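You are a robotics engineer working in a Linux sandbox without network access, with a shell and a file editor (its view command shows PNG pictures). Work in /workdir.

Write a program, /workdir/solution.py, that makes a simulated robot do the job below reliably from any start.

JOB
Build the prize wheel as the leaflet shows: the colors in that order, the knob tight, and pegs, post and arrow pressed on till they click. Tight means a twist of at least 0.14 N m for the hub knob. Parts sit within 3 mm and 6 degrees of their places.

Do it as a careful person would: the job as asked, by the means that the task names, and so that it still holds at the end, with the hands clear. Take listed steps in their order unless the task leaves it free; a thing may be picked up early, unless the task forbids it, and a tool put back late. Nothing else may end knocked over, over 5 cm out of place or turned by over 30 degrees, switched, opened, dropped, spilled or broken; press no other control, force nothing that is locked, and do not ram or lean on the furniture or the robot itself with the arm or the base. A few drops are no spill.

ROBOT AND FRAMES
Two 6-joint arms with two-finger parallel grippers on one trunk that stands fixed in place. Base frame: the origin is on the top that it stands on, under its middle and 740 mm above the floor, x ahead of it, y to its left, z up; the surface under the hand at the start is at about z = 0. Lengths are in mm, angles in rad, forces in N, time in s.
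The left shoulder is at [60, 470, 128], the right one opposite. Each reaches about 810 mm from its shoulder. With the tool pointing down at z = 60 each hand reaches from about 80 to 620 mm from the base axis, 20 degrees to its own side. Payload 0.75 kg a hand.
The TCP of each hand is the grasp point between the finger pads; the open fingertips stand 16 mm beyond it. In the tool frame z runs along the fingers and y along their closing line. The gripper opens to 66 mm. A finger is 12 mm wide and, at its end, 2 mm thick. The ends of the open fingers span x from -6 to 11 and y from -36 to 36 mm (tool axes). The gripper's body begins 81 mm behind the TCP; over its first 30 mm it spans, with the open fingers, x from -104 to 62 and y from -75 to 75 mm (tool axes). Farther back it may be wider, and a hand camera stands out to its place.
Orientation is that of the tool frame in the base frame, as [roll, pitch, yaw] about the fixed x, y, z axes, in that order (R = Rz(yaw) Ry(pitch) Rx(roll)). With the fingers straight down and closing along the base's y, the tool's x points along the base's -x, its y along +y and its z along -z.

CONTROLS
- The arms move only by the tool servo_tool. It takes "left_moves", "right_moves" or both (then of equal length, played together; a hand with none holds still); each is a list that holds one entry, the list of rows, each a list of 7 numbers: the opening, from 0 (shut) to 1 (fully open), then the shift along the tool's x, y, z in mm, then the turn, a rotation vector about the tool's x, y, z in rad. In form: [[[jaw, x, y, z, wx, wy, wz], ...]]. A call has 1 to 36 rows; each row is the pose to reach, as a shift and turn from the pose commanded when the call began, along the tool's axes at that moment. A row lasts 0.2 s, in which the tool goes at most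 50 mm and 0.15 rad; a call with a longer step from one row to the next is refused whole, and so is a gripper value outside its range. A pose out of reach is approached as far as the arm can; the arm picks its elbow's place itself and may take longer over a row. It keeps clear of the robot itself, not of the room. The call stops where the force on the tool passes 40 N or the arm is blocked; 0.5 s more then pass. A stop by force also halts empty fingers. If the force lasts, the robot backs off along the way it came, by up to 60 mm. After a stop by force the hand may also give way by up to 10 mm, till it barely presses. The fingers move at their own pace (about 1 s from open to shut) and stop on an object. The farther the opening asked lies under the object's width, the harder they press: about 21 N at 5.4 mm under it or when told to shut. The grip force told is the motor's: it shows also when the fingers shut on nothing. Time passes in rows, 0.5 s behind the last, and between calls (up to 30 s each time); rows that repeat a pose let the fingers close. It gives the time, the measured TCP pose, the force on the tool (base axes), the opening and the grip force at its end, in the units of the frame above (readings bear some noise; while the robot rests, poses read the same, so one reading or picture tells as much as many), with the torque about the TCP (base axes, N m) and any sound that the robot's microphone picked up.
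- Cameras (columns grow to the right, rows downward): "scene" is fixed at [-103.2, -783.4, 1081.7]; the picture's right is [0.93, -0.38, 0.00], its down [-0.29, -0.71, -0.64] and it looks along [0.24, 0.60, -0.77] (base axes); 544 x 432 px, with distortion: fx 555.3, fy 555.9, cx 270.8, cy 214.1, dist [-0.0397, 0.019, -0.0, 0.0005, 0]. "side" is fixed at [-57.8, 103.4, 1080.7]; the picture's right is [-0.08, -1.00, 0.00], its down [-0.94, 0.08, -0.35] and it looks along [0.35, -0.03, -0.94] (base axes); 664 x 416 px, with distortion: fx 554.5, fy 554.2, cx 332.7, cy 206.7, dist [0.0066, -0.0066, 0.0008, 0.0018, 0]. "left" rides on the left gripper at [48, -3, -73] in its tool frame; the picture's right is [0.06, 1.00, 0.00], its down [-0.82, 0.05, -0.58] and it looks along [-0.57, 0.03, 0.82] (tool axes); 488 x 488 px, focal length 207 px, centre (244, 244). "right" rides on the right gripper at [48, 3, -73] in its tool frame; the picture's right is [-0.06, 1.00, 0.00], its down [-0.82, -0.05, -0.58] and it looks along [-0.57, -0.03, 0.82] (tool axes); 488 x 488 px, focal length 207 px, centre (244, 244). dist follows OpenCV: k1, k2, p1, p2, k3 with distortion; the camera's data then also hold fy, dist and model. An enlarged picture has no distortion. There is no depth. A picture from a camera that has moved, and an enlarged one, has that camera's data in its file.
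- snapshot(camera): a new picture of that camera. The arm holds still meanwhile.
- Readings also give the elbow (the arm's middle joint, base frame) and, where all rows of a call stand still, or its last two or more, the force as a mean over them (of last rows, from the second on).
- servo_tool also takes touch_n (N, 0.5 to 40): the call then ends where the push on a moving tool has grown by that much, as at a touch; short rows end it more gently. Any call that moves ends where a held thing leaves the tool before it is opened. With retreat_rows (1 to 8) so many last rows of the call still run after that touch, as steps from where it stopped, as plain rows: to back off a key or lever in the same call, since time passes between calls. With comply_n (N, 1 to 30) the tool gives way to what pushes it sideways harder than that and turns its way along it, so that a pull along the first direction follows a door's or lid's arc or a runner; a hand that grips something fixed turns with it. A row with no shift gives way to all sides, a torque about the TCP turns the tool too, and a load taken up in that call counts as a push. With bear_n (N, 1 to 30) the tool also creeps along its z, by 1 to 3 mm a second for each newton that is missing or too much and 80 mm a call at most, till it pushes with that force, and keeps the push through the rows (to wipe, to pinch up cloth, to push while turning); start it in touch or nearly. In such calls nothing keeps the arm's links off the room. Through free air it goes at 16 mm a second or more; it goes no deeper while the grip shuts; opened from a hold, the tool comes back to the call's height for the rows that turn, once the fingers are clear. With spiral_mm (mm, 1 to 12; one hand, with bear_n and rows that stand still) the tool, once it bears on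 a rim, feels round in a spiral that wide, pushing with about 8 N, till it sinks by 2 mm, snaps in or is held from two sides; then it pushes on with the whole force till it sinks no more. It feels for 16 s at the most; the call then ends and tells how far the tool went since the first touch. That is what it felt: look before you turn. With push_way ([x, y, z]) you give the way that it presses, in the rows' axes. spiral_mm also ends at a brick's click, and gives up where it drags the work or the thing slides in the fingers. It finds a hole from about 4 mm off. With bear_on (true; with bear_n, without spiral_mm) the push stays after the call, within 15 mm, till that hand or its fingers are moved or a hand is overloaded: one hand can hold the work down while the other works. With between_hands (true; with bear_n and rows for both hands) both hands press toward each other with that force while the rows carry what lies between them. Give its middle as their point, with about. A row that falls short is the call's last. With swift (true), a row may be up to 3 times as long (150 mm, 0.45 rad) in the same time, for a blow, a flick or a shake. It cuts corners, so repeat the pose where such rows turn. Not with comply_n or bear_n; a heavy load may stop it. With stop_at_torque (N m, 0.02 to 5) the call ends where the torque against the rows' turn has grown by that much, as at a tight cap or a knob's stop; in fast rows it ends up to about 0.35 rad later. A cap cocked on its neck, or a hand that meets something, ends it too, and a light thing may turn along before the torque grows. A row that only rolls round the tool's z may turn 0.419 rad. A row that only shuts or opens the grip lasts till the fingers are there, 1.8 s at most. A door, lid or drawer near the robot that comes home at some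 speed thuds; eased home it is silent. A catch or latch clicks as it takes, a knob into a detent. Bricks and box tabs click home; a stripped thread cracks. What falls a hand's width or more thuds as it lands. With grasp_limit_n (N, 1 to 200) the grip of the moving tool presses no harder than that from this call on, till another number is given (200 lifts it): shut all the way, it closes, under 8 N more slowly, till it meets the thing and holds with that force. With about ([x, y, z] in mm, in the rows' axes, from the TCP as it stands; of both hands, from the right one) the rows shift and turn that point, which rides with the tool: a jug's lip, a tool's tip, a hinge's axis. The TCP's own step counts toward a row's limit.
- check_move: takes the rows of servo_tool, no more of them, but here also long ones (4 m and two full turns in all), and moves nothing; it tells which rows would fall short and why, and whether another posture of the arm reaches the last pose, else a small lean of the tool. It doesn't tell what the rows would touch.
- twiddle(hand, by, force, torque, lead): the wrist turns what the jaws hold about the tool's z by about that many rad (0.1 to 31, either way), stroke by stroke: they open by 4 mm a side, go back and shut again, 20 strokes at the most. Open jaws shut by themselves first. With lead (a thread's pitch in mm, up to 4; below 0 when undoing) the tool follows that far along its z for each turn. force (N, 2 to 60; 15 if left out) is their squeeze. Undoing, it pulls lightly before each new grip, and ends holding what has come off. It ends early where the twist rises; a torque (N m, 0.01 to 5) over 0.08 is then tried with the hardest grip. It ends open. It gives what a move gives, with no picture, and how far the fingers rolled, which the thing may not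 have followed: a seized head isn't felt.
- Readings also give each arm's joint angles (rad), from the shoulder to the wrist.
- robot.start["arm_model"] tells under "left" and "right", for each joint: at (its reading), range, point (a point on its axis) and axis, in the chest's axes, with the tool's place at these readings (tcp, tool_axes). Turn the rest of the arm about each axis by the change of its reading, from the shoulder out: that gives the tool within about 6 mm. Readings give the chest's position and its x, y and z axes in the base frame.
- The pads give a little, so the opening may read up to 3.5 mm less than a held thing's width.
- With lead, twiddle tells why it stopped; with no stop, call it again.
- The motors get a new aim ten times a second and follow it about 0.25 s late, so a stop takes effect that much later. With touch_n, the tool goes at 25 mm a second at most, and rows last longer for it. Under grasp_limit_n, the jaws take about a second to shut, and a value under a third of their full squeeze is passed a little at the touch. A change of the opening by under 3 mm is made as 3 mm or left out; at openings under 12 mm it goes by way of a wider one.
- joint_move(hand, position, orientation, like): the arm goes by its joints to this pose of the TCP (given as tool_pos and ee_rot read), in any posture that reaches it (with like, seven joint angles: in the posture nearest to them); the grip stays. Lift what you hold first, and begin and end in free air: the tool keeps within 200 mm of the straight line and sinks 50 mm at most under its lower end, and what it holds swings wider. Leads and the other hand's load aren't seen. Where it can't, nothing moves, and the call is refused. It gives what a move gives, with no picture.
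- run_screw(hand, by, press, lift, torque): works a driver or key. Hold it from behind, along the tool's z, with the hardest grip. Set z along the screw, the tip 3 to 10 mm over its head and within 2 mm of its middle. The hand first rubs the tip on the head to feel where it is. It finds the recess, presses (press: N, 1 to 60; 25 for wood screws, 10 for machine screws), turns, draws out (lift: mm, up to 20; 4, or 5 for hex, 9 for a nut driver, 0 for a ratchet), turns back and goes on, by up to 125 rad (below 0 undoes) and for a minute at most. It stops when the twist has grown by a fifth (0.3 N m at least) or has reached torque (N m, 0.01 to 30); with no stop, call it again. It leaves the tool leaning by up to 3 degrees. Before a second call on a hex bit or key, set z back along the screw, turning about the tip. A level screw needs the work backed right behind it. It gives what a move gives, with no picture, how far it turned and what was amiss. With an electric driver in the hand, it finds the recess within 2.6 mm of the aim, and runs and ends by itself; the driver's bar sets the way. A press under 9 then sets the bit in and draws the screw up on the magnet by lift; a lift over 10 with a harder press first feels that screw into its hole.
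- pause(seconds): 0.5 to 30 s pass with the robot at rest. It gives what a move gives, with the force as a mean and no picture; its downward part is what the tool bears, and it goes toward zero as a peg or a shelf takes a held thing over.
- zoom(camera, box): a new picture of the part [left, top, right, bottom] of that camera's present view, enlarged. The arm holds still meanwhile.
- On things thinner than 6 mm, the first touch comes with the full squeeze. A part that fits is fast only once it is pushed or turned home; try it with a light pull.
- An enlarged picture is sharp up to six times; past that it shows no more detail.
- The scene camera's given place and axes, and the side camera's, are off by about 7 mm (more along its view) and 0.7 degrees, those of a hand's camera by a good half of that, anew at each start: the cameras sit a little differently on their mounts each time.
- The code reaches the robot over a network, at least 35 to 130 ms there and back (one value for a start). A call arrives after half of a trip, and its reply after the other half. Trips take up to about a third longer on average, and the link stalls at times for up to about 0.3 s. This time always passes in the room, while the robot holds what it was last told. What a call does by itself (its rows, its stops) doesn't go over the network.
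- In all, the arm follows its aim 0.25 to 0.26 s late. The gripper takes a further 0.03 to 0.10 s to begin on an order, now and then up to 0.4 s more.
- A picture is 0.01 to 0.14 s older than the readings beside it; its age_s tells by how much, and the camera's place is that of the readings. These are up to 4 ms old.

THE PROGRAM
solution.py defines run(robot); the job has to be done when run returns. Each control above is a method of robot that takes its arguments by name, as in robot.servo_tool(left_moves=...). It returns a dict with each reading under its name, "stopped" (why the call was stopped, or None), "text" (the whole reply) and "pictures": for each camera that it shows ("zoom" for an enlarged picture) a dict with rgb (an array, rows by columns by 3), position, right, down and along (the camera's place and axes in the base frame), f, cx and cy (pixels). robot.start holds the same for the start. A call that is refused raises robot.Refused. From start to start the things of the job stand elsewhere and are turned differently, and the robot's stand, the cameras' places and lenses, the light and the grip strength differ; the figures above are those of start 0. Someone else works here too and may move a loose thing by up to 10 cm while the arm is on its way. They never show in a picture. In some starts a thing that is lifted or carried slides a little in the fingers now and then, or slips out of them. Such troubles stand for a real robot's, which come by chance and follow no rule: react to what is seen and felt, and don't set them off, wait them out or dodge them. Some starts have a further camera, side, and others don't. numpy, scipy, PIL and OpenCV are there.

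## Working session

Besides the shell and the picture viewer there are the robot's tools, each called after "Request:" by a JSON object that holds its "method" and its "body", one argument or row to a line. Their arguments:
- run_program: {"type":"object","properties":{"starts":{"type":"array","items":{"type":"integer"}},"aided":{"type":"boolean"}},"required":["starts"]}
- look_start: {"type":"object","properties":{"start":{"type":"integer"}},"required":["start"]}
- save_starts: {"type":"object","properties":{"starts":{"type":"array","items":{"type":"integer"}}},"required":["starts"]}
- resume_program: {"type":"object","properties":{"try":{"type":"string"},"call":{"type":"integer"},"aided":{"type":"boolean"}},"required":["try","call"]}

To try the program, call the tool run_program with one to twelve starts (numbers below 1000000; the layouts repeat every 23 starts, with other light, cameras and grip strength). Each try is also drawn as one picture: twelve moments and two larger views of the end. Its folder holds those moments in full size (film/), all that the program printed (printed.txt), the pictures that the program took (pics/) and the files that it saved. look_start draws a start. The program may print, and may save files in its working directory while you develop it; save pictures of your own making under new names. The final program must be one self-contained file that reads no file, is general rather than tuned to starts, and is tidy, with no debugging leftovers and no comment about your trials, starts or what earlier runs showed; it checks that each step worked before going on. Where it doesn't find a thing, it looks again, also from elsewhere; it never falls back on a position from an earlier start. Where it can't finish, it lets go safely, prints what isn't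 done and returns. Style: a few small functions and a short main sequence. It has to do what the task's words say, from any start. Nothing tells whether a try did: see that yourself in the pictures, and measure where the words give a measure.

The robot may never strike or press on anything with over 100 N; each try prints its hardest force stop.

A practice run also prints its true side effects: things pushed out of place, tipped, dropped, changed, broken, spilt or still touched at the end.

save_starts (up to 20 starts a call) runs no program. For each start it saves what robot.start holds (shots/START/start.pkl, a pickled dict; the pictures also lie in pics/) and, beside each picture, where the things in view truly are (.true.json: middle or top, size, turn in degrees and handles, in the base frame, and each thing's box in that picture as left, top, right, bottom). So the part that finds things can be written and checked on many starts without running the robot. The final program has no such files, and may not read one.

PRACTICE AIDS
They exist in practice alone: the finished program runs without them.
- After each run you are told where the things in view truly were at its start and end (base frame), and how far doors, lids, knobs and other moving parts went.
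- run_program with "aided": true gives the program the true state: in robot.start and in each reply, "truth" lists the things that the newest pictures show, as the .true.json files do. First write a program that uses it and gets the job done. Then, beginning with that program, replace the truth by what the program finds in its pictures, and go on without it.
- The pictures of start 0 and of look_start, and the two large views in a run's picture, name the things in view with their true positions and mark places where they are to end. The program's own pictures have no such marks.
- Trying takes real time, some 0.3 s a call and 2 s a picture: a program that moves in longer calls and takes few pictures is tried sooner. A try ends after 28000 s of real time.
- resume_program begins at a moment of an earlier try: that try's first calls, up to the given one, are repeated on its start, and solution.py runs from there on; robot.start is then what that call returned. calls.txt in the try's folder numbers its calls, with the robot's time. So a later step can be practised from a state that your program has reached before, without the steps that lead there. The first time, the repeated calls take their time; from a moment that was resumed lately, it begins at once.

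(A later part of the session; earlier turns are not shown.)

```bash
cd /workdir && cat src/j_hands.py
```

```text
# ---------------------------------------------------------------- looking closely

DISC_HEIGHT = 30.6


def hiders(bench, thing, *without):
    """The solids that may hide a thing from a camera."""
    return [solid for solid in bench.solids(thing, *without)[len(FIXTURES):] if norm(solid[1][:2, 3] - thing.middle[:2]) < 220]


def look_past(arm, centre, size):
    """A picture in which the held thing is masked."""
    view = arm.look(centre, size)
    for prism in arm.held.shape:
        view.cover(view.free, apply(arm.tool @ arm.carried, prism.points), 4)
    return view


def first_good(results, enough=0.8):
    """The first of some fits that is clearly right, or else the best."""
    best = None
    for result in results:
        best = max(best or result, result, key=Fit.merit)
        if best.share > enough or best.total < 10:
            break
    return best


def around(where, distance):
    return [where] + [pose((*shift, 0)) @ where for shift in ring(distance, 6)]


def examine(bench, view, thing):
    """Corrects the place of a loose thing by a close view; tells whether it is there."""
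    slack = (4, 4, *((2.5, 0.1, 0.1) if thing.rest is None else (0.4, 0.003, 0.003)), 0.001 if thing.kind == "bearing" else 0.2)
    result = first_good(settle([view], thing.kind, guess, hiders(bench, thing), slack, 5) for guess in around(thing.levelled, 6))
    dbg('examine', thing, result.count, round(result.share, 2), gap(thing.pose, result.pose))  #D
    there = result.share > 0.68 and result.count > 20
    if there:
        thing.pose = result.pose
    return there


def verify(bench, thing):
    """Looks at a loose thing from close above; tells whether it is there."""
    views = (bench.view(arm, thing.middle, 215, size=extent(thing.kind)[1] + 40) for arm in bench.nearest(thing.middle))
    view = next(filter(None, views), None)
    there = view is not None and examine(bench, view, thing) and looks_right([view], thing)
    return there and all(other is thing or norm(thing.middle - other.middle) > 8 for other in bench.things)


def check_hold(arm):
    """Measures how the held thing sits between the fingers; tells whether it was seen there."""
    thing, tips, expected = arm.held, arm.tool @ pose(TIPS), arm.tool @ arm.grasp
    view = arm.look(apply(expected, extent(thing.kind)[0]), extent(thing.kind)[1] + 18)
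    prior = belief(expected, (0.7, 1, 0.7, 0.015, 0.015, 0.05), tips)

    def attempt(x=0, z=0, turn=0, reach=4.0):
        guess = tips @ pose((x, 0, z), Y * turn) @ inv(tips) @ expected
        return fit_part([view], thing.kind, guess, (2.5, 0.8, 2.5, 0.01, 0.12, 0.04), reach, pivot=tips)

    result = first_good((attempt(reach=reach) for reach in (2.2, 4)), 0.87)
    if result.share < 0.87 or result.tempered(expected, prior) is None:
        slides = itertools.product([(0, 0), *ring(6, 4)], (0, 0.2, -0.2, 0.45, -0.45, 0.8, -0.8))
        result = max([result] + [attempt(*shift, turn) for shift, turn in slides], key=Fit.merit)
    steady = result.tempered(expected, prior)
    carried = arm.model.mount @ inv(view.camera) @ (result.pose if steady is None else steady)
    dbg('hold', thing, result.count, round(result.share, 2), gap(arm.grasp, carried), arm.width, 'SLID' * (steady is None))  #D
    if result.share < 0.65:
        return False
    arm.carried = carried
    if steady is None:
        slide = pose(-TIPS) @ carried @ inv(arm.grasp) @ pose(TIPS)
        arm.grasp = pose(TIPS + slide[:3, 3] * (1, 0, 1), turn_of(slide) * Y) @ pose(-TIPS) @ arm.grasp
    return True


def locate(bench, views, thing, slack):
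    """Corrects the place of the base or the mounted disc; tells whether the views show it there."""
    base = bench.all("base")[0]
    base.pose = base.levelled
    if thing.parent:
        thing.place = flat(*AXLE, yaw_of(thing.place), DISC_HEIGHT)
    riders = [rider for rider in bench.things if rider.parent is thing]
    slacks, solids = (slack, slack, 0.7, 0.005, 0.005, 0.01 * slack), [(rider.shape, rider.place) for rider in riders]
    result = first_good(fit_part(views, thing.kind, guess, slacks, 2 + 1.5 * slack, hiders(bench, thing, *riders), riders=solids)
                        for guess in around(thing.pose, 4 * slack))
    dbg('locate', thing, result.count, round(result.share, 2), gap(thing.pose, result.pose))  #D
    there = result.share > 0.55 and result.count > 20
    if there:
        base.pose = pose(gap(thing.pose, result.pose)[:3]) @ base.pose
        thing.pose = result.pose
    return there


def is_askew(kind, off, sharp):
    """Whether a part is too far off its seat; one view tells its height and tilt less sharply than several."""
    off, limits = np.r_[off[:2], max(off[2], 0), off[3:]], [2.6, 2.6, 2.5, 0.11, 0.11, np.inf]
    if kind == "wedge":
        off, limits = off - (0.5, 0, 0, 0, 0.025, 0), [2.2, 1.9, 2.4, 0.06, 0.07, 0.04]
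    return (abs(off) > np.maximum(limits, 0 if sharp else (0, 0, 4.5, 0.11, 0.11, 0))).any()


def check_seat(bench, views, thing):
    """Counts a part as mounted if the views show it on the seat that it was brought to, and as loose if not."""
    (parent, seat), before = thing.seat, thing.pose
    thing.parent, thing.place = parent, raised(seat, thing.thread)
    result = first_good(fit_part(views, thing.kind, guess, (2, 2, 1.5, 0.05, 0.05, 0.05), 4, hiders(bench, thing))
                        for guess in around(thing.pose, 5) + [raised(thing.pose, 5)])
    off = gap(np.eye(4), inv(thing.pose) @ result.pose)
    there = result.share > (0.4 if thing.kind == "knob" else 0.7) and looks_right(views, thing)
    dbg('seat', thing, result.count, round(result.share, 2), off, there)  #D
    if there and thing.kind == "knob" and norm(off[:2]) < 3:
        thing.thread = max(thing.thread + off[2] * (abs(off[2]) > 1.5), 0)
    elif not there or is_askew(thing.kind, off, len(views) > 2):
        thing.parent, thing.place, thing.rest = None, result.pose if there else before, None if there else thing.rest
    elif thing.kind == "disc":
        thing.pose = result.pose
    return thing.parent is not None


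# ---------------------------------------------------------------- looking for what is not where it was

LEVELS = PLATE_TOP, DISC_HEIGHT + 9, DISC_HEIGHT + 21


def candidates(bench, views, thing, spot):
    """What may be a thing around a spot, lying in any of its ways on the table or on the wheel."""
    riders, wheel = [rider for rider in bench.things if rider.parent is thing], bench.all("base")[0].middle[:2]
    solids = bench.solids(thing, *riders) + [(SHAPES["leaflet"], bench.leaflet[1])]
    places = [(spot, 240, 0)] + [(wheel, 160, level) for level in LEVELS if norm(spot - wheel) < 130 and thing.kind != "base"]
    for (centre, radius, level), way in itertools.product(places, range(len(RESTS[thing.kind]))):
        for found in search(views, thing.kind, solids, 3, np.clip([centre - radius, centre + radius], *TABLE), 0.7, way, level):
            if thing.kind != "wedge" or same_hue(found.hue, thing.hue):
                yield found


def find_again(bench, thing):
    """Looks for a thing first nearby, then on the wheel and all over the table, and makes sure of it from close by."""
    last, wheel = (np.clip(other.middle[:2], *TABLE) for other in (thing, bench.all("base")[0]))
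    looks = [(bench.nearest(np.r_[spot, 0])[0], spot, yaw) for spot in (last, wheel) for yaw in (0, 1.4, -1.4)]
    looks += [(arm, np.array([x, y * SIDE[arm.name]]), 0) for spots in (SURVEY, SECOND_SURVEY) for arm in bench.arms for x, y in spots]
    before, views, tried = (thing.pose, thing.rest), [], []
    for arm, spot, yaw in looks:
        views += filter(None, [bench.view(arm, (*spot, 0), 300, yaw)])
        for found in sorted(candidates(bench, views[-3:], thing, spot), key=lambda found: -found.share):
            if sum(norm(found.middle - other) < 6 for other in tried) < 1 + (found.share > 0.85):
                tried.append(found.middle)
                thing.pose, thing.rest = found.pose, found.rest
                dbg('found again?', thing, last, found.middle, found.share)  #D
                if verify(bench, thing):
                    return
                thing.pose, thing.rest = before
    raise Trouble(f"the {thing} is lost")


def match_colours(views, disc, wedges):
    """Counts the disc's turn in whole pockets by the colours of the wedges on it."""
    def miss(place):
        disc.place = place
        return sum(min(hue_gap(hue, wedge.hue) + 40 * (saturation < 0.3), 40) for wedge in wedges for hue, saturation, _ in [tint(views, wedge)])

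    disc.place = min([disc.place @ flat(0, 0, k * SIXTH) for k in range(6)], key=miss)


def look_over(bench, parts):
    """Finds the wheel anew with an empty hand, and checks the seats of these parts."""
    base, disc = bench.all("base")[0], bench.all("disc")[0]
    hub = apply(base.pose, (*AXLE, 0))
    arm = bench.nearest(hub)[0]
    views = list(filter(None, [bench.view(arm, hub + Z * 30, 240, *angles, size=300) for angles in ANGLES]))
    seen = disc.parent and locate(bench, views, disc, 3)
    if not locate(bench, views, base, 3) and not seen:
        return find_again(bench, base)
    if seen:
        locate(bench, views, disc, 1)
        match_colours(views, disc, [wedge for wedge in bench.all("wedge") if wedge.parent])
    for part in parts:
        if part.seat:
            check_seat(bench, views, part)


# ---------------------------------------------------------------- taking and placing

def come_down(arm, tool):
    arm.play(column(arm, tool, 10)[::-1] + [arm.model.joints(tool)])


def go_up(arm):
    arm.play(column(arm, arm.model.tool(arm.goal), 8))


def moved(before, after):
    step = gap(before, after)
    return norm(step[:3]) > 5 or norm(step[3:]) > 0.2


def approach(bench, thing, seats):
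    """Brings an open hand close over a thing, following it if it has moved; returns the plan for it."""
    for _ in range(6):
        room = bench.room(thing)
        arm, grip, thing.pose, target, final = plan(room, bench.arms, thing, seats, room if seats else bench.room_with_wheel())
        planned, size, arm.jaw = thing.pose, extent(thing.kind)[1] + 20, OPEN
        bench.travel(arm, planned @ grip.tool)
        there = examine(bench, arm.look(thing.middle, size), thing)
        if there and not moved(planned, thing.pose):
            arm.grip(grip.opening())
            tool = thing.pose @ grip.tool
            top = max(apply(thing.pose, prism.points)[:, 2].max() for prism in thing.shape)
            come_down(arm, raised(tool, top + 10 - apply(tool, TIPS)[2]))
            there = examine(bench, arm.look(thing.middle, size), thing)
            if there and not moved(planned, thing.pose):
                return arm, grip, target, final
        if not there:
            find_again(bench, thing)
            thing.shunned += [(arm, grip)] * (not moved(planned, thing.pose))
    raise Trouble(f"the {thing} does not keep its place")


def take(arm, thing, grip):
    """Picks a thing up from close over it."""
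    arm.hover(thing.pose @ grip.tool, TIPS, 0.8)
    arm.sink(thing.pose @ grip.tool, TIPS)
    arm.grip(0)
    dbg('grip', arm.width, arm.reply[arm.name + '_grip_force'])  #D
    if abs(arm.width - grip.width + 1) > 4:
        raise Trouble(f"the fingers missed the {thing}")
    carried = inv(arm.tool) @ thing.pose
    arm.carried = arm.grasp = pose(-Y * (carried @ grip.tool)[1, 3]) @ carried
    arm.held, arm.hold, arm.clicked, thing.seat = thing, grip, False, None
    go_up(arm)
    if not check_hold(arm):
        raise Trouble(f"the {thing} sits badly in the hand")


def let_go(arm, leeway):
    """Opens the fingers and lifts the hand."""
    if arm.held:
        arm.held.pose, arm.held = arm.tool @ arm.carried, None
    arm.grip(max(arm.jaw, arm.width + 2 + leeway))
    go_up(arm)


def lower_and_let_go(bench, arm, tool):
    """Comes down with the tool turned as in a pose till the held thing stands, and lets it go."""
    tool = raised(tool, -bench.room().spare(apply(tool, np.r_[finger_points(arm.width), arm.load]), 0))
    come_down(arm, raised(tool, 8))
    arm.glide(raised(tool, -1.5), 2.5)
    let_go(arm, 10)


def set_down(bench, arm, where):
    """Sets the held thing on the table, allowing for how it sits in the hand if the arm can."""
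    thing, tool = arm.held, where @ arm.hold.tool
    bench.travel(arm, tool)
    if check_hold(arm) and bench.room().cost(arm, arm.model.joints(raised(where @ inv(arm.carried), 6)), arm.width) < np.inf:
        tool = where @ inv(arm.carried)
    lower_and_let_go(bench, arm, tool)
    thing.pose, thing.rest, thing.seat, thing.in_the_way = where, usual_rest(thing.kind), None, False


def put_aside(bench, arm):
    """Sets the held thing down on a free spot."""
    where = stopover(bench.room(), arm.held, {(arm, arm.hold): 0}, {(arm, arm.hold): 0})[3]
    if where is None:
        raise Trouble(f"there is no room for the {arm.held}")
    set_down(bench, arm, where)


def free_hands(bench):
    """Lifts the hands after a trouble, and puts aside what they still hold."""
    for arm in bench.arms:
        thing = arm.held
        arm.relax()
        if thing and arm.width > min(grip.width for grip in GRIPS[thing.kind]) - 5:
            go_up(arm)
            put_aside(bench, arm)
        else:
            let_go(arm, 4)
            if thing and bench.room(thing).spare(thing.pose[None, :3, 3], 7) > 12:
                thing.rest = usual_rest(thing.kind)
                thing.pose = thing.levelled
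            elif thing:
                thing.rest = None
```

```bash
cd /workdir && cat src/e_arm.py src/h_plan.py
```

```text
# ---------------------------------------------------------------- moving one arm

OPEN = 66.0
STIFFNESS = np.array([43, 265, 300, 70, 70, 10.4]) * 1000


def between(a, b, share):
    return nudge(a, gap(a, b) * share)


def eased(count):
    """Shares of a way, for so many rows, that start and end gently."""
    t = np.arange(1, count + 1) / count
    return (t + t * t * (3 - 2 * t)) / 2


def jacobian(name, q):
    return np.array([gap(forward(name, q), forward(name, q + step)) for step in np.eye(6) * 1e-4]).T * 1e4


def joint_line(name, start, end, pace):
    """Joint angles from one posture to another, by about so many mm a row."""
    length = max(norm(gap(forward(name, start), forward(name, end))[:3]), abs(end - start).max() * 350)
    return [start + (end - start) * share for share in eased(int(length / pace) + 2)]


def lag(name, q):
    """How far each joint sags beyond its command, and how far friction keeps it behind."""
    tool, heading = forward(name, q), pose(turn=Z * q[0])
    elbow = apply(pose(turn=Y * q[1]), UPPER)[0]
    load = (0.75 * elbow + heading[:3, 0] @ (1.25 * (tool[:3, 3] - shoulder(name)) + (72 - 1.25 * HAND) * tool[:3, 2])) / 100
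    wrist = np.cross(Z, tool[:3, 2]) @ (heading @ pose(turn=Y * (q[1] + q[2] - np.pi / 2)) @ pose(turn=X * q[3]))[:3, :2]
    return np.r_[0, 2.1 + 2.9 * load, 6, 6.2 * wrist, 0] / 1000, np.array([2.7, 9.4 + 1.4 * load, 7, 3, 3, 4]) / 1000


class Arm:
    """An arm, led by its joint angles so that their sag and friction can be made up for."""

    def __init__(self, robot, name):
        self.robot, self.name, self.model = robot, name, Model(name)
        self.jaw, self.clicked = OPEN, False
        self.held = self.hold = self.grasp = self.carried = None
        self.note(robot.start)
        self.relax()

    def note(self, reply):
        turn = Rotation.from_euler("xyz", reply[self.name + "_ee_rot"]).as_rotvec()
        self.q = backward(self.name, pose(reply[self.name + "_tool_pos"], turn))
        self.width, self.reply = reply[self.name + "_gripper_width"], reply
        self.clicked |= any(sound in str(reply.get("heard")) for sound in ("snap", "click"))
        return reply

    @property
    def tool(self):
        return self.model.tool(self.q)

    @property
    def load(self):
        """Points on the held thing, in the tool frame."""
        return np.concatenate([apply(self.carried, prism.points) for prism in self.held.shape]) if self.held else np.zeros((0, 3))

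    def command(self, push=0.0):
        """The pose to command so that the joints come to their goal and the tool pushes down with so many N."""
        sag, band = lag(self.name, self.goal)
        give = -push * jacobian(self.name, self.goal)[2] / STIFFNESS if push else 0
        return forward(self.name, self.goal - sag + self.lean * band + self.trim + give)

    def relax(self):
        """Commands the pose that just holds the arm where it is."""
        self.goal, self.lean, self.trim = self.q, np.zeros(6), np.zeros(6)
        self.aim = self.command()
        angles = Rotation.from_matrix(self.aim[:3, :3]).as_euler("xyz")
        self.note(self.robot.joint_move(hand=self.name, position=self.aim[:3, 3].tolist(), orientation=angles.tolist(),
                                        like=[float(angle) for angle in self.reply[self.name + "_joint angles"]]))

    def moves(self, steps):
        return {self.name + "_moves": [[[self.jaw / OPEN, *step[:3, 3].tolist(), *turn_of(step).tolist()] for step in steps]]}

    def is_allowed(self, tool):
        """Whether the robot lets the hand come to a pose; near the arm's own foot it may not."""
        inward = (shoulder(self.name) - tool[:3, 3]) * (1, 1, 0)
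        if norm(inward) > 260:
            return True
        q = self.model.joints(pose(inward / norm(inward) * 5 - Z * 5) @ tool)
        steps = [inv(self.aim) @ forward(self.name, q) for q in np.linspace(self.goal, q, 17)[1:]]
        return "16" not in self.robot.check_move(**self.moves(steps))["text"].partition("fall short")[2].partition("(")[0]

    def follow(self, aims, **options):
        """Plays commanded poses as rows."""
        rows, start = [], self.aim
        for aim in aims:
            step = gap(self.aim, aim)
            rolls = norm(step[:3]) < 1e-6 and norm(np.cross(step[3:], aim[:3, 2])) < 1e-6
            count = int(max(norm(step[:3]) / 48, norm(step[3:]) / (0.41 if rolls else 0.14))) + 1
            rows += [between(self.aim, aim, (k + 1) / count) for k in range(count)]
            self.aim = aim
        while rows:
            steps = list(itertools.takewhile(lambda step: norm(turn_of(step)) < 2.2, inv(start) @ rows[:36]))
            start, rows = rows[len(steps) - 1], rows[len(steps):]
            reply = self.note(self.robot.servo_tool(**self.moves(steps), **options))
            if reply["stopped"] or "out of reach" in reply["text"]:
                self.relax()
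                raise Trouble(f"the {self.name} arm {reply['stopped'] or 'fell short'}")

    def play(self, path, rest=1):
        """Follows a path of joint angles, after taking up the joints' slack."""
        if any(q is None for q in path):
            raise Trouble(f"a way leads out of the {self.name} arm's reach")
        ahead = path[min(2, len(path) - 1)] - self.goal
        self.lean = np.where(abs(ahead) > 0.003, 0.7 * np.sign(ahead), self.lean)
        aims = [self.command()]
        for q in np.clip(path, *self.model.limits):
            self.trim *= np.exp(-abs(q - self.goal).max() / 0.3)
            self.goal, self.lean = q, np.clip(self.lean + (q - self.goal) / 0.002, -1, 1)
            aims.append(self.command())
        self.follow(aims + aims[-1:] * rest)

    def glide(self, tool, pace=5.0):
        """Moves the tool along a straight line, by so many mm a row."""
        start = self.model.tool(self.goal)
        step = gap(start, tool)
        count = int(max(norm(step[:3]), 150 * norm(step[3:])) / pace) + 2
        self.play([self.model.joints(between(start, tool, share)) for share in eased(count)])

    def steps_to(self, tool, point):
        """The steps of shoulder and wrist that bring a point on the tool to where this pose has it, and how each moves it."""
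        slopes = jacobian(self.name, self.q)[:, [1, 3, 4]]
        slopes = slopes[:3] + np.cross(slopes[3:].T, self.tool[:3, :3] @ point).T
        steps = np.linalg.solve(slopes.T @ slopes + np.eye(3) * 200, slopes.T @ (apply(tool, point) - apply(self.tool, point)))
        return steps, (slopes * steps).T

    def hover(self, tool, point, tolerance):
        """Stops a few mm over a pose and trims the wrist, so that a dip leads a point on the tool to its place there."""
        self.glide(raised(tool, 3.5), 4)
        self.lean[:] = 0
        band, last, sunk = lag(self.name, self.q)[1][3:5] * 0.6, np.zeros(2), False
        for _ in range(24):
            steps, moves = self.steps_to(tool, point)
            depth = -moves[0, 2]
            if depth < 0.5 or (depth > 7 and not sunk):
                self.dip(min(depth - 3.5, 8))
                self.lean[:], sunk = 0, depth > 7 or sunk
            elif norm(moves[1] + moves[2]) < tolerance:
                break
            else:
                step = np.clip(steps[1:], -0.02, 0.02) * (norm(moves[1:]) > 0.2)
                way = np.where(step, np.sign(step), last)
                self.trim[3:5] += step * 0.8 + (way - last) * band
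                last = way
                self.follow([self.command()] * 2)
        self.trim[3:5] -= last * band
        if depth > 12 or norm(moves[1] + moves[2]) > 3:
            raise Trouble(f"the {self.name} hand does not get to its place")
        dbg('hover', _, depth, moves[1] + moves[2])  #D

    def sink(self, tool, point):
        """Dips from a hover to its pose."""
        for least in (0, 1, 2):
            depth = (apply(self.tool, point) - apply(tool, point))[2]
            if depth > least or depth < -2:
                self.dip(min(depth, 7) if depth > 0 else depth + 0.7)
        dbg('sink', apply(self.tool, point) - apply(tool, point))  #D

    def dip_step(self, depth):
        return np.eye(6)[1] * depth / -jacobian(self.name, self.goal)[2, 1]

    def dip(self, depth):
        """Lowers the tool a little by the shoulder alone, which keeps the other joints still."""
        step = self.dip_step(depth)
        self.play([self.goal + step * share for share in np.linspace(0, 1, int(abs(depth) / 1.5) + 2)[1:]], 2)

    def bear(self, push):
        """Pushes straight down with so many N, from the height that the tool has got to."""
        self.goal = self.goal + self.dip_step(self.model.tool(self.goal)[2, 3] - self.tool[2, 3])
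        self.follow([self.command(push - 1.5)] + [self.command(push)] * 3)

    def roll(self, angle, pace=0.4, push=0.0, **options):
        """Turns the last joint to an angle, by so many rad a row."""
        aims, start = [self.command(push)], self.goal
        for value in np.linspace(start[5], angle, int(abs(angle - start[5]) / pace) + 2)[1:]:
            self.goal = np.r_[start[:5], value]
            aims.append(self.command(push))
        self.follow(aims + aims[-1:] * 2, **options)

    def grip(self, opening, **options):
        self.jaw = float(np.clip(opening, 0, OPEN))
        self.follow([self.aim] * 3, **options)

    def look(self, centre=None, size=0):
        """A picture; with a size, an enlarged one that spans so many mm around a centre."""
        if not size:
            picture = self.robot.snapshot(camera=self.name)["pictures"][self.name]
        else:
            local = apply(inv(self.tool @ self.model.mount), centre)
            half = float(np.clip(size / 2 / local[2] * 207, 41, 240))
            middle = np.clip(local[:2] / local[2] * 207 + 244, half, 488 - half)
            corners = np.r_[middle - half, middle + half].round().astype(int).tolist()
            picture = self.robot.zoom(camera=self.name, box=corners)["pictures"]["zoom"]
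        view = View(picture, self.name, self.width)
        view.place(self.model)
        return view


# ---------------------------------------------------------------- choosing an arm and a grip

TURNS = np.arange(24) * np.pi / 12
TILTS = (0, 0.25, -0.25, 0.5, -0.5, 0.75, -0.75)
TIPS = np.array([3.5, 0, 16])
# how far above its seat a part first meets what it goes on, and how far the fingers open beyond it to let go
ENTRY = {"bearing": 55, "disc": 43, "knob": 12, "wedge": 4.5, "peg": 10.3, "post": 14.7, "arrow": 8}
RELEASE = dict.fromkeys(ENTRY, 9) | {"wedge": 5, "peg": 5}
# how far the fingers open beyond a part to take it, and how far they may slide down one that is pressed home
LEEWAY, OVERSHOOT = 7.0, 4.0
SNAP_FITS = "peg", "post", "arrow"
# the cost of setting a part down on its way
DETOUR = 3.5


class Grip:
    """The tool's pose on a part, from where the lowest fingertip goes. A grip that is not final only serves to move the part."""

    def __init__(self, spot, yaw, width, tilt, roll=0.0, cost=0.0, final=True):
        rise = 4.8 * abs(np.sin(tilt)) + (width + LEEWAY) / 2 * abs(np.sin(roll))
        self.tool = spot @ pose(Z * rise, Z * yaw) @ DOWN @ pose(turn=X * roll) @ pose(turn=Y * tilt) @ pose(-TIPS)
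        self.width, self.cost, self.final = width, cost + 6 * abs(roll), final

    def opening(self, leeway=LEEWAY):
        return min(self.width + leeway, OPEN)

    def is_like(self, other):
        return self.width == other.width and norm(self.tool[:3, 2] - other.tool[:3, 2]) < 0.15


def upright_grips(spot, sides, tilts=TILTS, rolls=(0,), final=True):
    return [Grip(pose(spot), yaw, width, tilt, roll, 3 * abs(tilt), final and not roll)
            for yaw, width in sides for tilt in tilts for roll in rolls]


def slanted_grips(spot, width, rolls):
    """Grips on a thing that lies on its side. Taken aslant from its top end, it can be stood up; best with the camera above."""
    return [Grip(spot, yaw, width, tilt * side, roll, 3 * abs(tilt - 0.7) + 0.5 * (side < 0) if tilt > 0.5 else abs(tilt),
                 tilt > 0.5 and abs(roll) < 0.25)
            for yaw, side in ((0, 1), (np.pi, -1)) for tilt in (0.7, 0.61, 0.52, 0.3, 0, -0.3, -0.6) for roll in rolls]


ROUND = {width: [(yaw, width) for yaw in TURNS] for width in (13, 30, 32, 33)}
ACROSS = [(np.pi / 2, 51), (-np.pi / 2, 51)]
GRIPS = {"bearing": upright_grips(Z * 2, ROUND[32]),
         "disc": upright_grips(Z * 12, ROUND[30]),
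         "knob": [Grip(flat(0, 0, yaw, 3) @ pose(-X * TIPS[0]), yaw=0, width=33, tilt=0) for yaw in TURNS[1::2]] +
                 upright_grips(Z * 3, ROUND[33][::2], TILTS[1:], final=False),
         "wedge": upright_grips(Z * 6.5, ACROSS, np.arange(-3, 4) * 0.2) +
                  [grip for y in (-9, 0, 9) for grip in upright_grips((0, y, 1.5), ACROSS, TILTS, (-0.15, 0, 0.15), False)],
         "peg": slanted_grips(inv(LYING) @ pose((1.5, 0, 1.2)), 13, (0, 0.17, -0.17, 0.34, -0.34)),
         "post": upright_grips(Z * 28, [(k * np.pi / 2, (13.8, 19.3)[k % 2]) for k in range(4)]),
         "arrow": upright_grips(Z * 2.5, [(0, 15.7), (np.pi, 15.7)], TILTS, (0, 0.2, -0.2))}


def hold_cost(room, arm, where, grip, leeway, rise):
    tool = where @ grip.tool
    return room.approach_cost(arm, tool, grip.opening(leeway), rise) if tool[2, 2] < -0.4 else np.inf


def options(room, holds, places, leeway, rise, sunk=0.0):
    """For each arm and grip that can hold a thing at one of the places: the least cost, and that place."""
    found, known = {}, {}
    for (arm, grip), where in itertools.product(holds, places):
        key = arm.name, grip.width, (np.round(where @ grip.tool, 2) + 0.0).tobytes()
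        if key not in known:
            known[key] = hold_cost(room, arm, where, grip, leeway, rise)
            if sunk and known[key] < np.inf:
                known[key] += 3 * (room.spare(apply(where @ grip.tool, finger_points(grip.opening(leeway))), 0) < sunk)
        if known[key] < found.get((arm, grip), (np.inf,))[0]:
            found[arm, grip] = known[key], where
    return found


def stopover(room, thing, firsts, seconds):
    """The best way to set a thing down on the table with one of the first holds, for one of the second: cost, arm, grip, place."""
    spots, spare = room.free_spots(extent(thing.kind)[1] / 2 + 8)
    best = np.inf, None, None, None
    for arms in itertools.product(*(dict.fromkeys(arm for arm, _ in costs) for costs in (firsts, seconds))):
        holds = [sorted(((cost, *key) for key, cost in costs.items() if key[0] is arm), key=cheapest)[:8]
                 for arm, costs in zip(arms, (firsts, seconds))]
        far = np.max([abs(norm(spots - shoulder(arm.name)[:2]) - 380) for arm in arms], 0)
        chosen = []
        for spot in spots[np.argsort(np.clip(far, 80, None) - 2 * np.clip(spare, 0, 25))]:
            if all(norm(spot - other) > 35 for other in chosen) and len(chosen) < (5 if best[0] < np.inf else 25):
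                chosen.append(spot)
                for yaw in TURNS[::2]:
                    where = flat(*spot, yaw) @ usual_rest(thing.kind) @ pose(-extent(thing.kind)[0] * (1, 1, 0))
                    down, up = (min(((cost + hold_cost(room, arm, where, grip, LEEWAY, 25), arm, grip) for cost, arm, grip in some),
                                    key=cheapest) for some in holds)
                    best = min(best, (down[0] + up[0], *down[1:], where), key=cheapest)
    return best


def pick_options(room, arms, thing):
    spins = TURNS[::2] if thing.kind == "peg" and thing.pose[2, 2] > 0.9 else [0]
    return options(room, itertools.product(arms, GRIPS[thing.kind]), [thing.pose @ flat(0, 0, spin) for spin in spins], LEEWAY, 25)


def plan(room, arms, thing, seats, later):
    """The arm and grip to take a thing with, its pose for that, where to bring it, and whether that is one of its seats.

    With no seats it is only to be moved, to where it can be taken in the room as that will be later."""
    picks = {(arm, grip): pick for (arm, grip), pick in pick_options(room, arms, thing).items() if arm.is_allowed(pick[1] @ grip.tool)}
    holds = [(arm, grip) for arm in arms for grip in GRIPS[thing.kind] if grip.final and ((arm, grip) in picks or grip.cost < 1)]
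    places = dict.fromkeys(holds, (0, None))
    if seats:
        places = options(room, holds, seats, RELEASE[thing.kind], ENTRY[thing.kind] + 12, OVERSHOOT * (thing.kind in SNAP_FITS))
    own = {(arm, grip): grip.cost + 2 * sum(arm is other and grip.is_like(failed) for other, failed in thing.shunned)
           for arm, grip in {*picks, *places}}
    firsts, seconds = ({key: cost + own[key] for key, (cost, _) in found.items()} for found in (picks, places))
    if not firsts or not seconds:
        raise Trouble(f"no hand can mount the {thing}") if firsts else Hemmed(f"no hand can take the {thing}")
    cost, *best = min(((picks[key][0] + seconds[key], *key, places[key][1], True) for key in seconds if seats and key in picks),
                      key=cheapest, default=(np.inf,))
    if cost > min(firsts.values()) + min(seconds.values()) + DETOUR:
        relay = stopover(later, thing, firsts, seconds)
        cost, *best = min((cost, *best), (relay[0] + DETOUR, *relay[1:], False), key=cheapest)
    if cost == np.inf:
        raise Trouble(f"no way to bring the {thing} to its seat")
    dbg('plan', thing, best[0].name, GRIPS[thing.kind].index(best[1]), round(cost, 1), '' if best[3] else ('RELAY', best[2][:2, 3]))  #D
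    arm, grip, target, final = best
    return arm, grip, picks[arm, grip][1], target, final
```

```bash
cd /workdir && cat src/c_fit.py src/g_room.py
```

```text
# ---------------------------------------------------------------- pictures, and fitting shapes to their edges

class View:
    """A hand camera's picture, with the camera's pose and the mask of the hand's own fingers."""

    def __init__(self, picture, arm, width):
        self.rgb = picture["rgb"]
        self.smooth = cv2.GaussianBlur(np.sqrt(self.rgb.astype(np.float32) + 8) * 20, (0, 0), 0.7)
        self.focal, self.centre = picture["f"], np.array([picture["cx"], picture["cy"]])
        axes = np.array([picture["right"], picture["down"], picture["along"]]).T
        self.camera = pose(picture["position"], Rotation.from_matrix(axes).as_rotvec())
        self.arm, self.width, self.q = arm, width, backward(arm, self.camera @ inv(CAMERA[arm]))
        self.free, self.base = np.ones(self.rgb.shape[:2], np.uint8), None

    @property
    def eye(self):
        return self.camera[:3, 3]

    def pixel(self, points):
        local = apply(inv(self.camera), points)
        return local[..., :2] / np.maximum(local[..., 2:], 1e-3) * self.focal + self.centre

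    def on_level(self, pixels, height):
        """The points at this height that the pixels show."""
        rays = np.insert((np.asarray(pixels, float) - self.centre) / self.focal, 2, 1, -1) @ self.camera[:3, :3].T
        return self.eye + rays * ((height - self.eye[2]) / np.minimum(rays[..., 2:], -1e-3))

    def sees(self, points):
        return self.sample(self.free, self.pixel(points)[None], cv2.BORDER_CONSTANT)[0] > 0

    def sample(self, image, pixels, border=cv2.BORDER_REPLICATE):
        grid = np.clip(pixels - 0.5, -1e4, 1e4).astype(np.float32)
        return cv2.remap(image, grid[..., 0], grid[..., 1], cv2.INTER_LINEAR, borderMode=border)

    def cover(self, mask, points, margin):
        """Takes a convex thing out of a mask, with a margin in pixels."""
        points = points[apply(inv(self.camera), points)[:, 2] > 2]
        if len(points) > 2:
            hull = cv2.convexHull(np.clip(self.pixel(points), -2e4, 2e4).astype(np.int32))
            cv2.fillConvexPoly(mask, hull, 0)
            cv2.polylines(mask, [hull], True, 0, 2 * margin)

    def place(self, model, margin=2):
        """Sets the camera's pose by an arm's model and masks the fingers."""
        tool = model.tool(self.q)
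        self.camera = tool @ model.mount
        self.free[:] = 1
        for piece in finger_pieces(self.width):
            self.cover(self.free, apply(tool, piece), int(margin * self.focal / 207 + 0.5))

    def colours(self, points):
        """The colours at those of the points that are in view."""
        return self.sample(self.rgb, self.pixel(points)[None])[0][self.sees(points)]

    def edges_near(self, pixels, normals, reach):
        """The offsets along the normals, and the strengths, of the three strongest edges within reach."""
        steps = np.arange(-reach - 1.5, reach + 1.6, 0.5)
        line = pixels[:, None] + normals[:, None] * steps[:, None]
        along = normals[:, None, ::-1] * [1, -1]
        profile = sum(self.sample(self.smooth, line + along * k) for k in (-2.4, -1.2, 0, 1.2, 2.4)) / 5
        slope = norm(profile[:, 2:] - profile[:, :-2])
        peaks = np.where((slope[:, 1:-1] >= slope[:, :-2]) & (slope[:, 1:-1] > slope[:, 2:]), slope[:, 1:-1], 0)
        best, rows = np.argsort(-peaks, 1)[:, :3], np.arange(len(pixels))[:, None]
        before, top, after = (slope[rows, best + k] for k in range(3))
        return steps[best + 2] + 0.25 * (before - after) / np.minimum(before - 2 * top + after, -1e-6), peaks[rows, best]


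def visible_edges(view, shape, where, others=()):
    """Points on the edges of a shape that the view shows, and their directions, in the shape's frame."""
    eye = apply(inv(where), view.eye)
    step = max(0.7, 5 * norm(eye) / view.focal)
    points, ways = (np.concatenate(a) for a in zip(*(prism.edges(eye, step) for prism in shape)))
    seen = view.sees(apply(where, points))
    for solid, place in [(shape, where), *others]:
        back = inv(place)
        for prism in solid:
            if prism.hides and seen.any():
                seen[seen] = ~prism.blocks(apply(back, view.eye), apply(back @ where, points[seen]))
    return points[seen], ways[seen]


class Fit:
    """A fitted pose, the information on it, and the number and share of edge points that support it."""

    def __init__(self, where, info, count, total):
        self.pose, self.info, self.count, self.total, self.share = where, info, count, total, count / max(total, 1)

    def merit(self):
        return self.count - 2 * (self.total - self.count)

    def tempered(self, expected, prior):
        """The pose weighed against an expected one, as errors don't average out along an edge; None if the two clash."""
        info, step = self.info * 2 / max(self.count, 1), gap(expected, self.pose)
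        kept = np.linalg.solve(info + prior, info @ step)
        return nudge(expected, kept) if kept @ prior @ step < 20 else None


def belief(guess, slack, pivot):
    """The information on a guessed pose that may be off by slack: standard deviations of a nudge, or of a step in a pivot's frame."""
    lever = np.eye(6)
    if pivot is not None:
        lever[:3, 3:] = np.cross(np.eye(3), pivot[:3, 3] - guess[:3, 3]).T
        lever = np.kron(np.eye(2), pivot[:3, :3].T) @ lever
    return lever.T @ np.diag(1 / np.square(slack)) @ lever


def fit(views, shape, guess, slack, reach, others=(), pivot=None):
    """Moves a shape from its guessed pose till its edges lie on the views' edges, which are sought within reach (mm)."""
    where, prior = guess, belief(guess, slack, pivot)
    info, count, total = np.zeros((6, 6)), 0, 0
    for shrink in (1, 0.6, 0.35, 0.2, 0.1, 0):
        found = []
        for view in views:
            points, ways = visible_edges(view, shape, where, others)
            if len(points):
                scale = view.focal / np.median(norm(apply(where, points) - view.eye))
                width = max(2.0, max(shrink * reach, 0.7) * scale)
                pixels = view.pixel(apply(where, points))
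                normals = (view.pixel(apply(where, points + ways * 0.1)) - pixels)[:, ::-1] * [1, -1]
                normals /= norm(normals)[:, None] + 1e-9
                found.append((view, points, pixels, normals, width, *view.edges_near(pixels, normals, width)))
        for _ in range(4):
            info, pull, count, total = np.zeros((6, 6)), np.zeros(6), 0, 0
            for view, points, pixels, normals, width, offsets, strengths in found:
                world = apply(where, points)
                local = apply(inv(view.camera), world)
                misses = offsets - ((view.pixel(world) - pixels) * normals).sum(1)[:, None]
                weights = np.clip(strengths / 6 - 0.3, 0, 1) * np.sqrt(strengths / (strengths[:, :1] + 1e-6))
                weights = weights / (1 + (misses / max(0.7, width / 3)) ** 2) ** 2
                pick = np.arange(len(points)), weights.argmax(1)
                slope = np.c_[normals, -(normals * local[:, :2]).sum(1) / local[:, 2]] * view.focal / local[:, 2:]
                slope = slope @ view.camera[:3, :3].T
                jacobian = np.c_[slope, np.cross(world - where[:3, 3], slope)]
                weight = weights[pick] / max(0.7, width / 3) ** 2
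                info += jacobian.T @ (jacobian * weight[:, None])
                pull += jacobian.T @ (weight * misses[pick])
                count += ((abs(misses) < 0.6 * width) & (strengths > 3)).any(1).sum()
                total += len(points)
            where = nudge(where, np.linalg.solve(info + prior, pull + prior @ gap(where, guess)))
    return Fit(where, info, count, total)


def best_spin(views, solids, others, period):
    """The turn of the first solid about its z, with the other solids riding on it, that lays their edges best on the views'."""
    angles, hub = np.arange(-period / 2, period / 2, 0.004), solids[0][1]
    turns, scores = np.array([hub @ flat(0, 0, angle) @ inv(hub) for angle in angles]), np.zeros(len(angles))
    for view, solid in itertools.product(views, solids):
        points, ways = visible_edges(view, *solid, [other for other in solids + others if other is not solid])
        if len(points):
            pixels, ahead = (view.pixel(np.array([apply(where, p) for where in turns @ solid[1]])) for p in (points, points + ways))
            across = (ahead - pixels)[..., ::-1] * [1, -1]
            across *= np.maximum(0.4, 1 / (norm(across)[..., None] + 1e-9))
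            slopes = norm(view.sample(view.smooth, pixels + across) - view.sample(view.smooth, pixels - across))
            scores += (slopes / (slopes + 12)).sum(1)
    return turns[ndimage.gaussian_filter1d(scores, 1).argmax()]


def fit_part(views, kind, guess, slack, reach, others=(), pivot=None, riders=()):
    """Fits a part. A nearly round one is fitted by its round edges, spun into place with the riders on it, then fitted whole."""
    def carried(where):
        return [(solid, where @ place) for solid, place in riders]

    shape = SHAPES[kind]
    if kind in ROUND_PARTS:
        outline, period = ROUND_PARTS[kind]
        guess, reach = fit(views, outline, guess, slack, reach, [*others, *carried(guess)], pivot).pose, 1.2
        guess = best_spin(views, [(shape, guess), *carried(guess)], list(others), period) @ guess
    return fit(views, shape, guess, slack, reach, [*others, *carried(guess)], pivot)


# ---------------------------------------------------------------- keeping the arms clear

def surface(low, high, step=14):
    """Points on the faces of a box."""
    axes = [np.linspace(a, b, int((b - a) / step) + 2) for a, b in zip(low, high)]
    grid = np.stack(np.meshgrid(*axes), -1).reshape(-1, 3)
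    return grid[(np.isclose(grid, low) | np.isclose(grid, high)).any(1)]


def finger_skin():
    sections, points = np.array(FINGER)[::-1], []
    for z in 16 - np.linspace(0, 97 ** 0.7, 24) ** (1 / 0.7):
        x0, x1, y0, y1 = (np.interp(z, sections[:, 0], column) for column in sections.T[1:])
        points += [(x, y, z) for x in np.linspace(x0, x1, 9) for y in (y0, y1)]
    return np.array(points)


def leaflet_steps(width):
    return [Prism(box(10, width, (x, 0)), -3, 0) for x in range(5, 301, 10)]


SKIN = finger_skin()
BODY = np.concatenate([surface((-25, -76, -111), (25, 76, -81)), surface((-104, -40, -111), (0, 40, -81)),
                       surface((-135, -40, -165), (0, 40, -111)), surface((25, -22, -100), (68, 22, -60)),
                       surface((-32, -36, -230), (32, 36, -111))])
EASY = np.array([[-2.6, -1.5, 0.36, -2.0, 0.3, -2.9], [2.6, 1.17, 2.95, 2.0, 2.12, 2.9]])
SAFE_HEIGHT, BENT = 110.0, 0.75


def finger_points(opening):
    half = SKIN + Y * opening / 2
    return np.r_[half, half * (1, -1, 1)]


def strain(arm, q):
    """A cost for joint angles near their limits, or so stretched that friction reads as a large force; infinite beyond."""
    low, high = np.clip(EASY, *arm.model.limits)
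    spare = -1 if q is None else np.minimum(q - low, (high - q) * (1, 3, 1, 1, 1.5, 1))
    if np.min(spare) < 0:
        return np.inf
    return 3 * np.clip(0.45 - spare, 0, None).sum() + 6 * max(0.85 - q[2], 0) + 0.3 * abs(q[3]) + 0.1 * abs(q[5])


def within_reach(arm, tool, bend):
    """The joint angles for a pose that is drawn toward the shoulder till the elbow bends so far, and tilted as needed."""
    wrist = apply(inv(arm.model.foot()) @ tool, -Z * (HAND + arm.model.longer)) - shoulder(arm.name)
    span = (norm(UPPER) + FORE) * np.cos((bend + arm.model.errors[2] - np.arctan2(UPPER[0], UPPER[2])) / 2)
    pull = max(1 - np.sqrt(max(span ** 2 - wrist[2] ** 2, 0)) / norm(wrist[:2]), 0)
    q = arm.model.joints(pose(-wrist * (pull, pull, 0)) @ tool)
    return None if q is None else np.minimum(q, [np.inf] * 4 + [min(EASY[1, 4], arm.model.limits[1, 4]), np.inf])


def column(arm, tool, step=12):
    """The joint angles on the way up from a pose, straight at first, till the hand and its load are at a safe height."""
    lowest = apply(tool, np.r_[finger_points(OPEN), BODY, arm.load])[:, 2].min()
    height, clear = max(SAFE_HEIGHT - lowest, 1), arm.model.joints(raised(tool, 15))
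    bend = np.clip(0 if clear is None else clear[2], EASY[0, 2] + 0.02, BENT)
    return [within_reach(arm, raised(tool, height * share), bend) for share in eased(int(height / step) + 2)]


class Room:
    """The heights of all that stands on the table, grown sideways by several margins."""

    CORNER, SIZE = np.array([-350, -850]), (1250, 1700)

    def __init__(self, solids):
        pieces = [apply(where, prism.points) for shape, where in solids for prism in shape if prism.hides]
        self.heights = np.zeros(self.SIZE, np.int16)
        for points in sorted(pieces, key=lambda points: points[:, 2].max()):
            hull = cv2.convexHull((points[:, :2] - self.CORNER)[:, ::-1].round().astype(np.int32))
            cv2.fillConvexPoly(self.heights, hull, int(round(points[:, 2].max())))
        self.grown = {margin: cv2.dilate(self.heights, np.ones((2 * margin + 1,) * 2)) for margin in (0, 3, 7, 18)}

    def cells(self, points):
        return tuple(np.clip((points[:, :2] - self.CORNER).round().astype(int), 0, np.array(self.SIZE) - 1).T)

    def spare(self, points, margin):
        return (points[:, 2] - self.grown[margin][self.cells(points)]).min()

    def cost(self, arm, q, opening, passing=False):
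        """What speaks against a posture; infinite where the arm would touch something."""
        if strain(arm, q) == np.inf and not (passing and q is not None):
            return np.inf
        tool = arm.model.tool(q)
        elbow = apply(pose(shoulder(arm.name), Z * q[0]) @ pose(turn=Y * q[1]), UPPER)
        body = np.r_[apply(tool, BODY), np.linspace(apply(tool, -Z * HAND), elbow, 12) - Z * 35]
        fingers = apply(tool, np.r_[finger_points(opening), arm.load] if passing else finger_points(opening))
        if self.spare(fingers, 0) < 0.5 or self.spare(body, 7) < 4:
            return np.inf
        cost = 1.0 * (self.spare(body, 18) < 12)
        if passing:
            return cost + 2.0 * (self.spare(fingers, 18) < 12)
        return cost + strain(arm, q) + 2.0 * (self.spare(fingers, 3) < 0.5) + 0.5 * (self.spare(fingers, 7) < 0.5)

    def approach_cost(self, arm, tool, opening, rise):
        """The cost of a pose that is approached from above, in a straight line over the last so many mm."""
        q = arm.model.joints(tool)
        cost = self.cost(arm, q, opening)
        if cost < np.inf:
            cost += max(strain(arm, arm.model.joints(raised(tool, rise))) - strain(arm, q), 0)
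        if cost < np.inf and strain(arm, arm.model.joints(raised(tool, SAFE_HEIGHT))) > 2.5:
            cost += 0.2 * max(self.cost(arm, q, opening) for q in column(arm, tool, step=30))
        return cost

    def route(self, arm, start, end):
        """The best path of joint angles between two postures at a safe height."""
        def drawn_in(q):
            tool = arm.model.tool(q)
            wrist = (apply(tool, -Z * HAND) - shoulder(arm.name)) * (1, 1, 0)
            return arm.model.joints(pose(wrist * (290 / norm(wrist) - 1) + Z * 30) @ tool)

        first, last, middle = drawn_in(start), drawn_in(end), (start + end) / 2 - np.eye(6)[1] * 0.15
        best = np.inf, None
        for vias in ([], [middle], [first], [last], [first, last]):
            stops = [start, *(via for via in vias if via is not None), end]
            path = [q for a, b in zip(stops, stops[1:]) for q in joint_line(arm.name, a, b, 30)]
            cost = sum(self.cost(arm, q, arm.width, True) for q in path[1:-1]) + 0.5 * len(vias)
            best = min(best, (cost, path), key=cheapest)
            if cost < 1.5:
                break
        if best[0] == np.inf:
            raise Trouble(f"no free way for the {arm.name} arm")
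        return best[1]

    def free_spots(self, radius):
        """Places on the table with so much free room around them."""
        room = cv2.distanceTransform((self.heights == 0).astype(np.uint8), cv2.DIST_L2, 3)
        spots = np.array([(x, y) for x in range(60, 480, 15) for y in range(-420, 421, 15)])
        spare = room[self.cells(spots)] - radius
        return spots[spare > 0], spare[spare > 0]
```

```bash
cd /workdir && cat src/b_shapes.py | sed -n 40,128p; cat d.sh resume.sh; cat dev/go.py; ls runs | tail -12
```

```text
    def depths(self, points):
        """How far the points lie outside each face."""
        return np.c_[points[:, :2] @ self.normals.T - (self.normals * self.corners).sum(1),
                     points[:, 2] - self.high, self.low - points[:, 2]]

    def blocks(self, eye, points):
        near = self.depths(points) + 0.25
        change = self.depths(eye[None]) + 0.25 - near
        crossing = -near / np.where(abs(change) < 1e-9, 1e-9, change)
        return np.where(change < 0, crossing, 0).max(1).clip(0) < np.where(change >= 0, crossing, 1).min(1).clip(None, 1)


def ring(radius, count, phase=0.0):
    angles = phase + np.arange(count) * 2 * np.pi / count
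    return np.c_[np.cos(angles), np.sin(angles)] * radius


def circle(radius, centre=(0, 0)):
    return ring(radius, 96 if radius > 50 else 40) + centre


def box(length, width, centre=(0, 0)):
    return np.array([[1, -1], [1, 1], [-1, 1], [-1, -1]]) * [length / 2, width / 2] + centre


def mouth(radius, height, centre=(0, 0)):
    return Prism(circle(radius, centre), height, height, hole=True)


def turned(outline, angle):
    return np.asarray(outline) @ pose(turn=Z * angle)[:2, :2].T


class Dome:
    """The rounded end of a body of revolution, given as (radius, height) pairs."""
    hides = False

    def __init__(self, profile):
        self.points = np.concatenate([np.insert(circle(radius), 2, z, 1) for radius, z in profile])
        self.foot = profile[0][1]

    def edges(self, eye, step):
        rays = self.points - eye
        axes = np.linalg.svd(rays.mean(0)[None])[2]
        seen = rays @ axes[1:].T / (rays @ axes[:1].T)
        hull = self.points[cv2.convexHull(seen.astype(np.float32), returnPoints=False)[:, 0]]
        ways = np.roll(hull, -1, 0) - hull
        middles = hull + ways / 2
        keep = middles[:, 2] > self.foot + 0.01
        return middles[keep], ways[keep] / norm(ways[keep])[:, None]


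def wedge_outline():
    arc = np.linspace(-0.496, 0.496, 13)
    return np.r_[[[33.4, -16.6]], np.c_[np.cos(arc), np.sin(arc)] * 84.5, [[33.4, 16.6]]] - (WEDGE_RADIUS, 0)


SIXTH = np.pi / 3
PLATE_TOP, AXLE, SOCKET = 18.0, (-37.7, 0), (94.8, 0)
POCKET_FLOOR, RIM_TOP, STUDS, WEDGE_RADIUS = 7.2, 12.0, ring(94, 6), 59.0
SHAPES = {
    "base": [Prism(box(245, 170), 3.5, PLATE_TOP, foot=False),
             Prism(circle(5, AXLE), PLATE_TOP, 61), Prism(circle(4, AXLE), 61, 72.3, foot=False),
             Prism(box(28.6, 22.4, SOCKET), PLATE_TOP, 32.7), Prism(box(21.2, 15.4, SOCKET), PLATE_TOP, 32.7, hole=True)],
    "bearing": [Prism(circle(16), 0, 12), mouth(6.8, 12)],
    "disc": [Prism(circle(102), 0.4, 10.5, top=False), mouth(102, RIM_TOP), mouth(86, 10.5),
             Prism(circle(15), POCKET_FLOOR, 30.2, foot=False), mouth(5.3, 30.2),
             *(Prism(turned(box(56, 3.4, (58, 0)), k * SIXTH), POCKET_FLOOR, 11.6, foot=False) for k in range(6)),
             *(Prism(circle(2.5, stud), RIM_TOP, 21.4, foot=False) for stud in STUDS), *(mouth(1.9, 22.3, stud) for stud in STUDS)],
    "knob": [Prism(ring(16.3 + 0.45 * np.cos(np.arange(96) * np.pi / 4)[:, None], 96), 8.3, 19.6, rounded=True),
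             Prism(circle(10.3), 0, 8.3, foot=False)],
    "wedge": [Prism(wedge_outline(), 0, 14)],
    "peg": [Prism(circle(6.5), 0, 19, top=False), Dome([(6.5, 19), (6.3, 19.9), (5.6, 20.7), (3.6, 22)]), mouth(3.2, 0)],
    "post": [Prism(box(19.3, 13.8), 0, 54.5), Prism(box(7.5, 4.8), 54.5, 62.5, foot=False)],
    "arrow": [Prism(box(21.7, 15.7), 0, 12.4), Prism(box(18.4, 9, (20, 0)), 0, 8),
              Prism([[29.2, -12], [56, 0], [29.2, 12]], 0, 8.2)],
    "leaflet": [Prism(box(301, 424, (150.5, 0)), -3, 0, foot=False), mouth(35, 0, (48, -90))]}
# of the parts that are nearly round: their round outline, and the angle after which the rest repeats
ROUND_PARTS = {"disc": (SHAPES["disc"][:5], SIXTH), "knob": ([Prism(circle(16.3), 8.3, 19.6, rounded=True)], SIXTH / 2)}
WHEEL = [Prism(circle(102, AXLE), 0, 60), Prism(circle(17, AXLE), 0, 82)]
LYING = pose((-11, 0, 6.5), Y * np.pi / 2)
LEANING = pose((0, 0, 4.5), -Y * np.pi / 3)
FINGER = [(16, -1.4, 8.3, 0, 2), (-38, -27, 22, 4.5, 23), (-51, -33, 31, 5.5, 27), (-62, -25, 24, 6, 27), (-81, -25, 24, 6, 30)]


def finger_pieces(width):
    """Convex pieces of both fingers in the tool frame. FINGER lists sections: z, x from and to, y from and to."""
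    return [np.array([(x, side * (width / 2 + y), z) for z, *spans in sections for x in spans[:2] for y in spans[2:]])
            for side in (1, -1) for sections in zip(FINGER, FINGER[1:])]
#!/bin/sh
# d.sh RUN from to [grep pattern] : dbg lines
awk -v a=$2 -v b=$3 '$1+0>=a && $1+0<=b' runs/$1*/dbg.txt | grep -v -e refine -e sigma -e '^ \[' | grep -E "${4:-.}" | sed 's/  */ /g; s/\[ /[/g; s/\. / /g; s/ \]/]/g; s/\.\]/]/g' | cut -c1-${W:-150}
#!/bin/sh
# usage: resume.sh run_dir call dev_file : builds solution.py that restores the checkpoint (dev_file defines go(bench))
python3 - "$@" <<'PY'
import sys,base64,glob
d=sorted(glob.glob('/workdir/runs/%s*'%sys.argv[1]))[0]
open('/workdir/tmp/res.py','w').write('BLOB=%r\ndef run(robot):\n    go(restore(robot,BLOB))\n'%base64.b64encode(open('%s/ck_%s.pkl'%(d,sys.argv[2]),'rb').read()))
print(d.split('/')[-1])
PY
./build.sh dev/tap.py $3 tmp/res.py
def go(bench):
    try: build(bench)
    except Trouble as trouble: print("not finished:", trouble)
    finish(bench)
036_start2
036_start4
036_start6
036_start7
037_start0
037_start7
037_start8
037_start9
038_start24
038_start26
038_start28
038_start33
```

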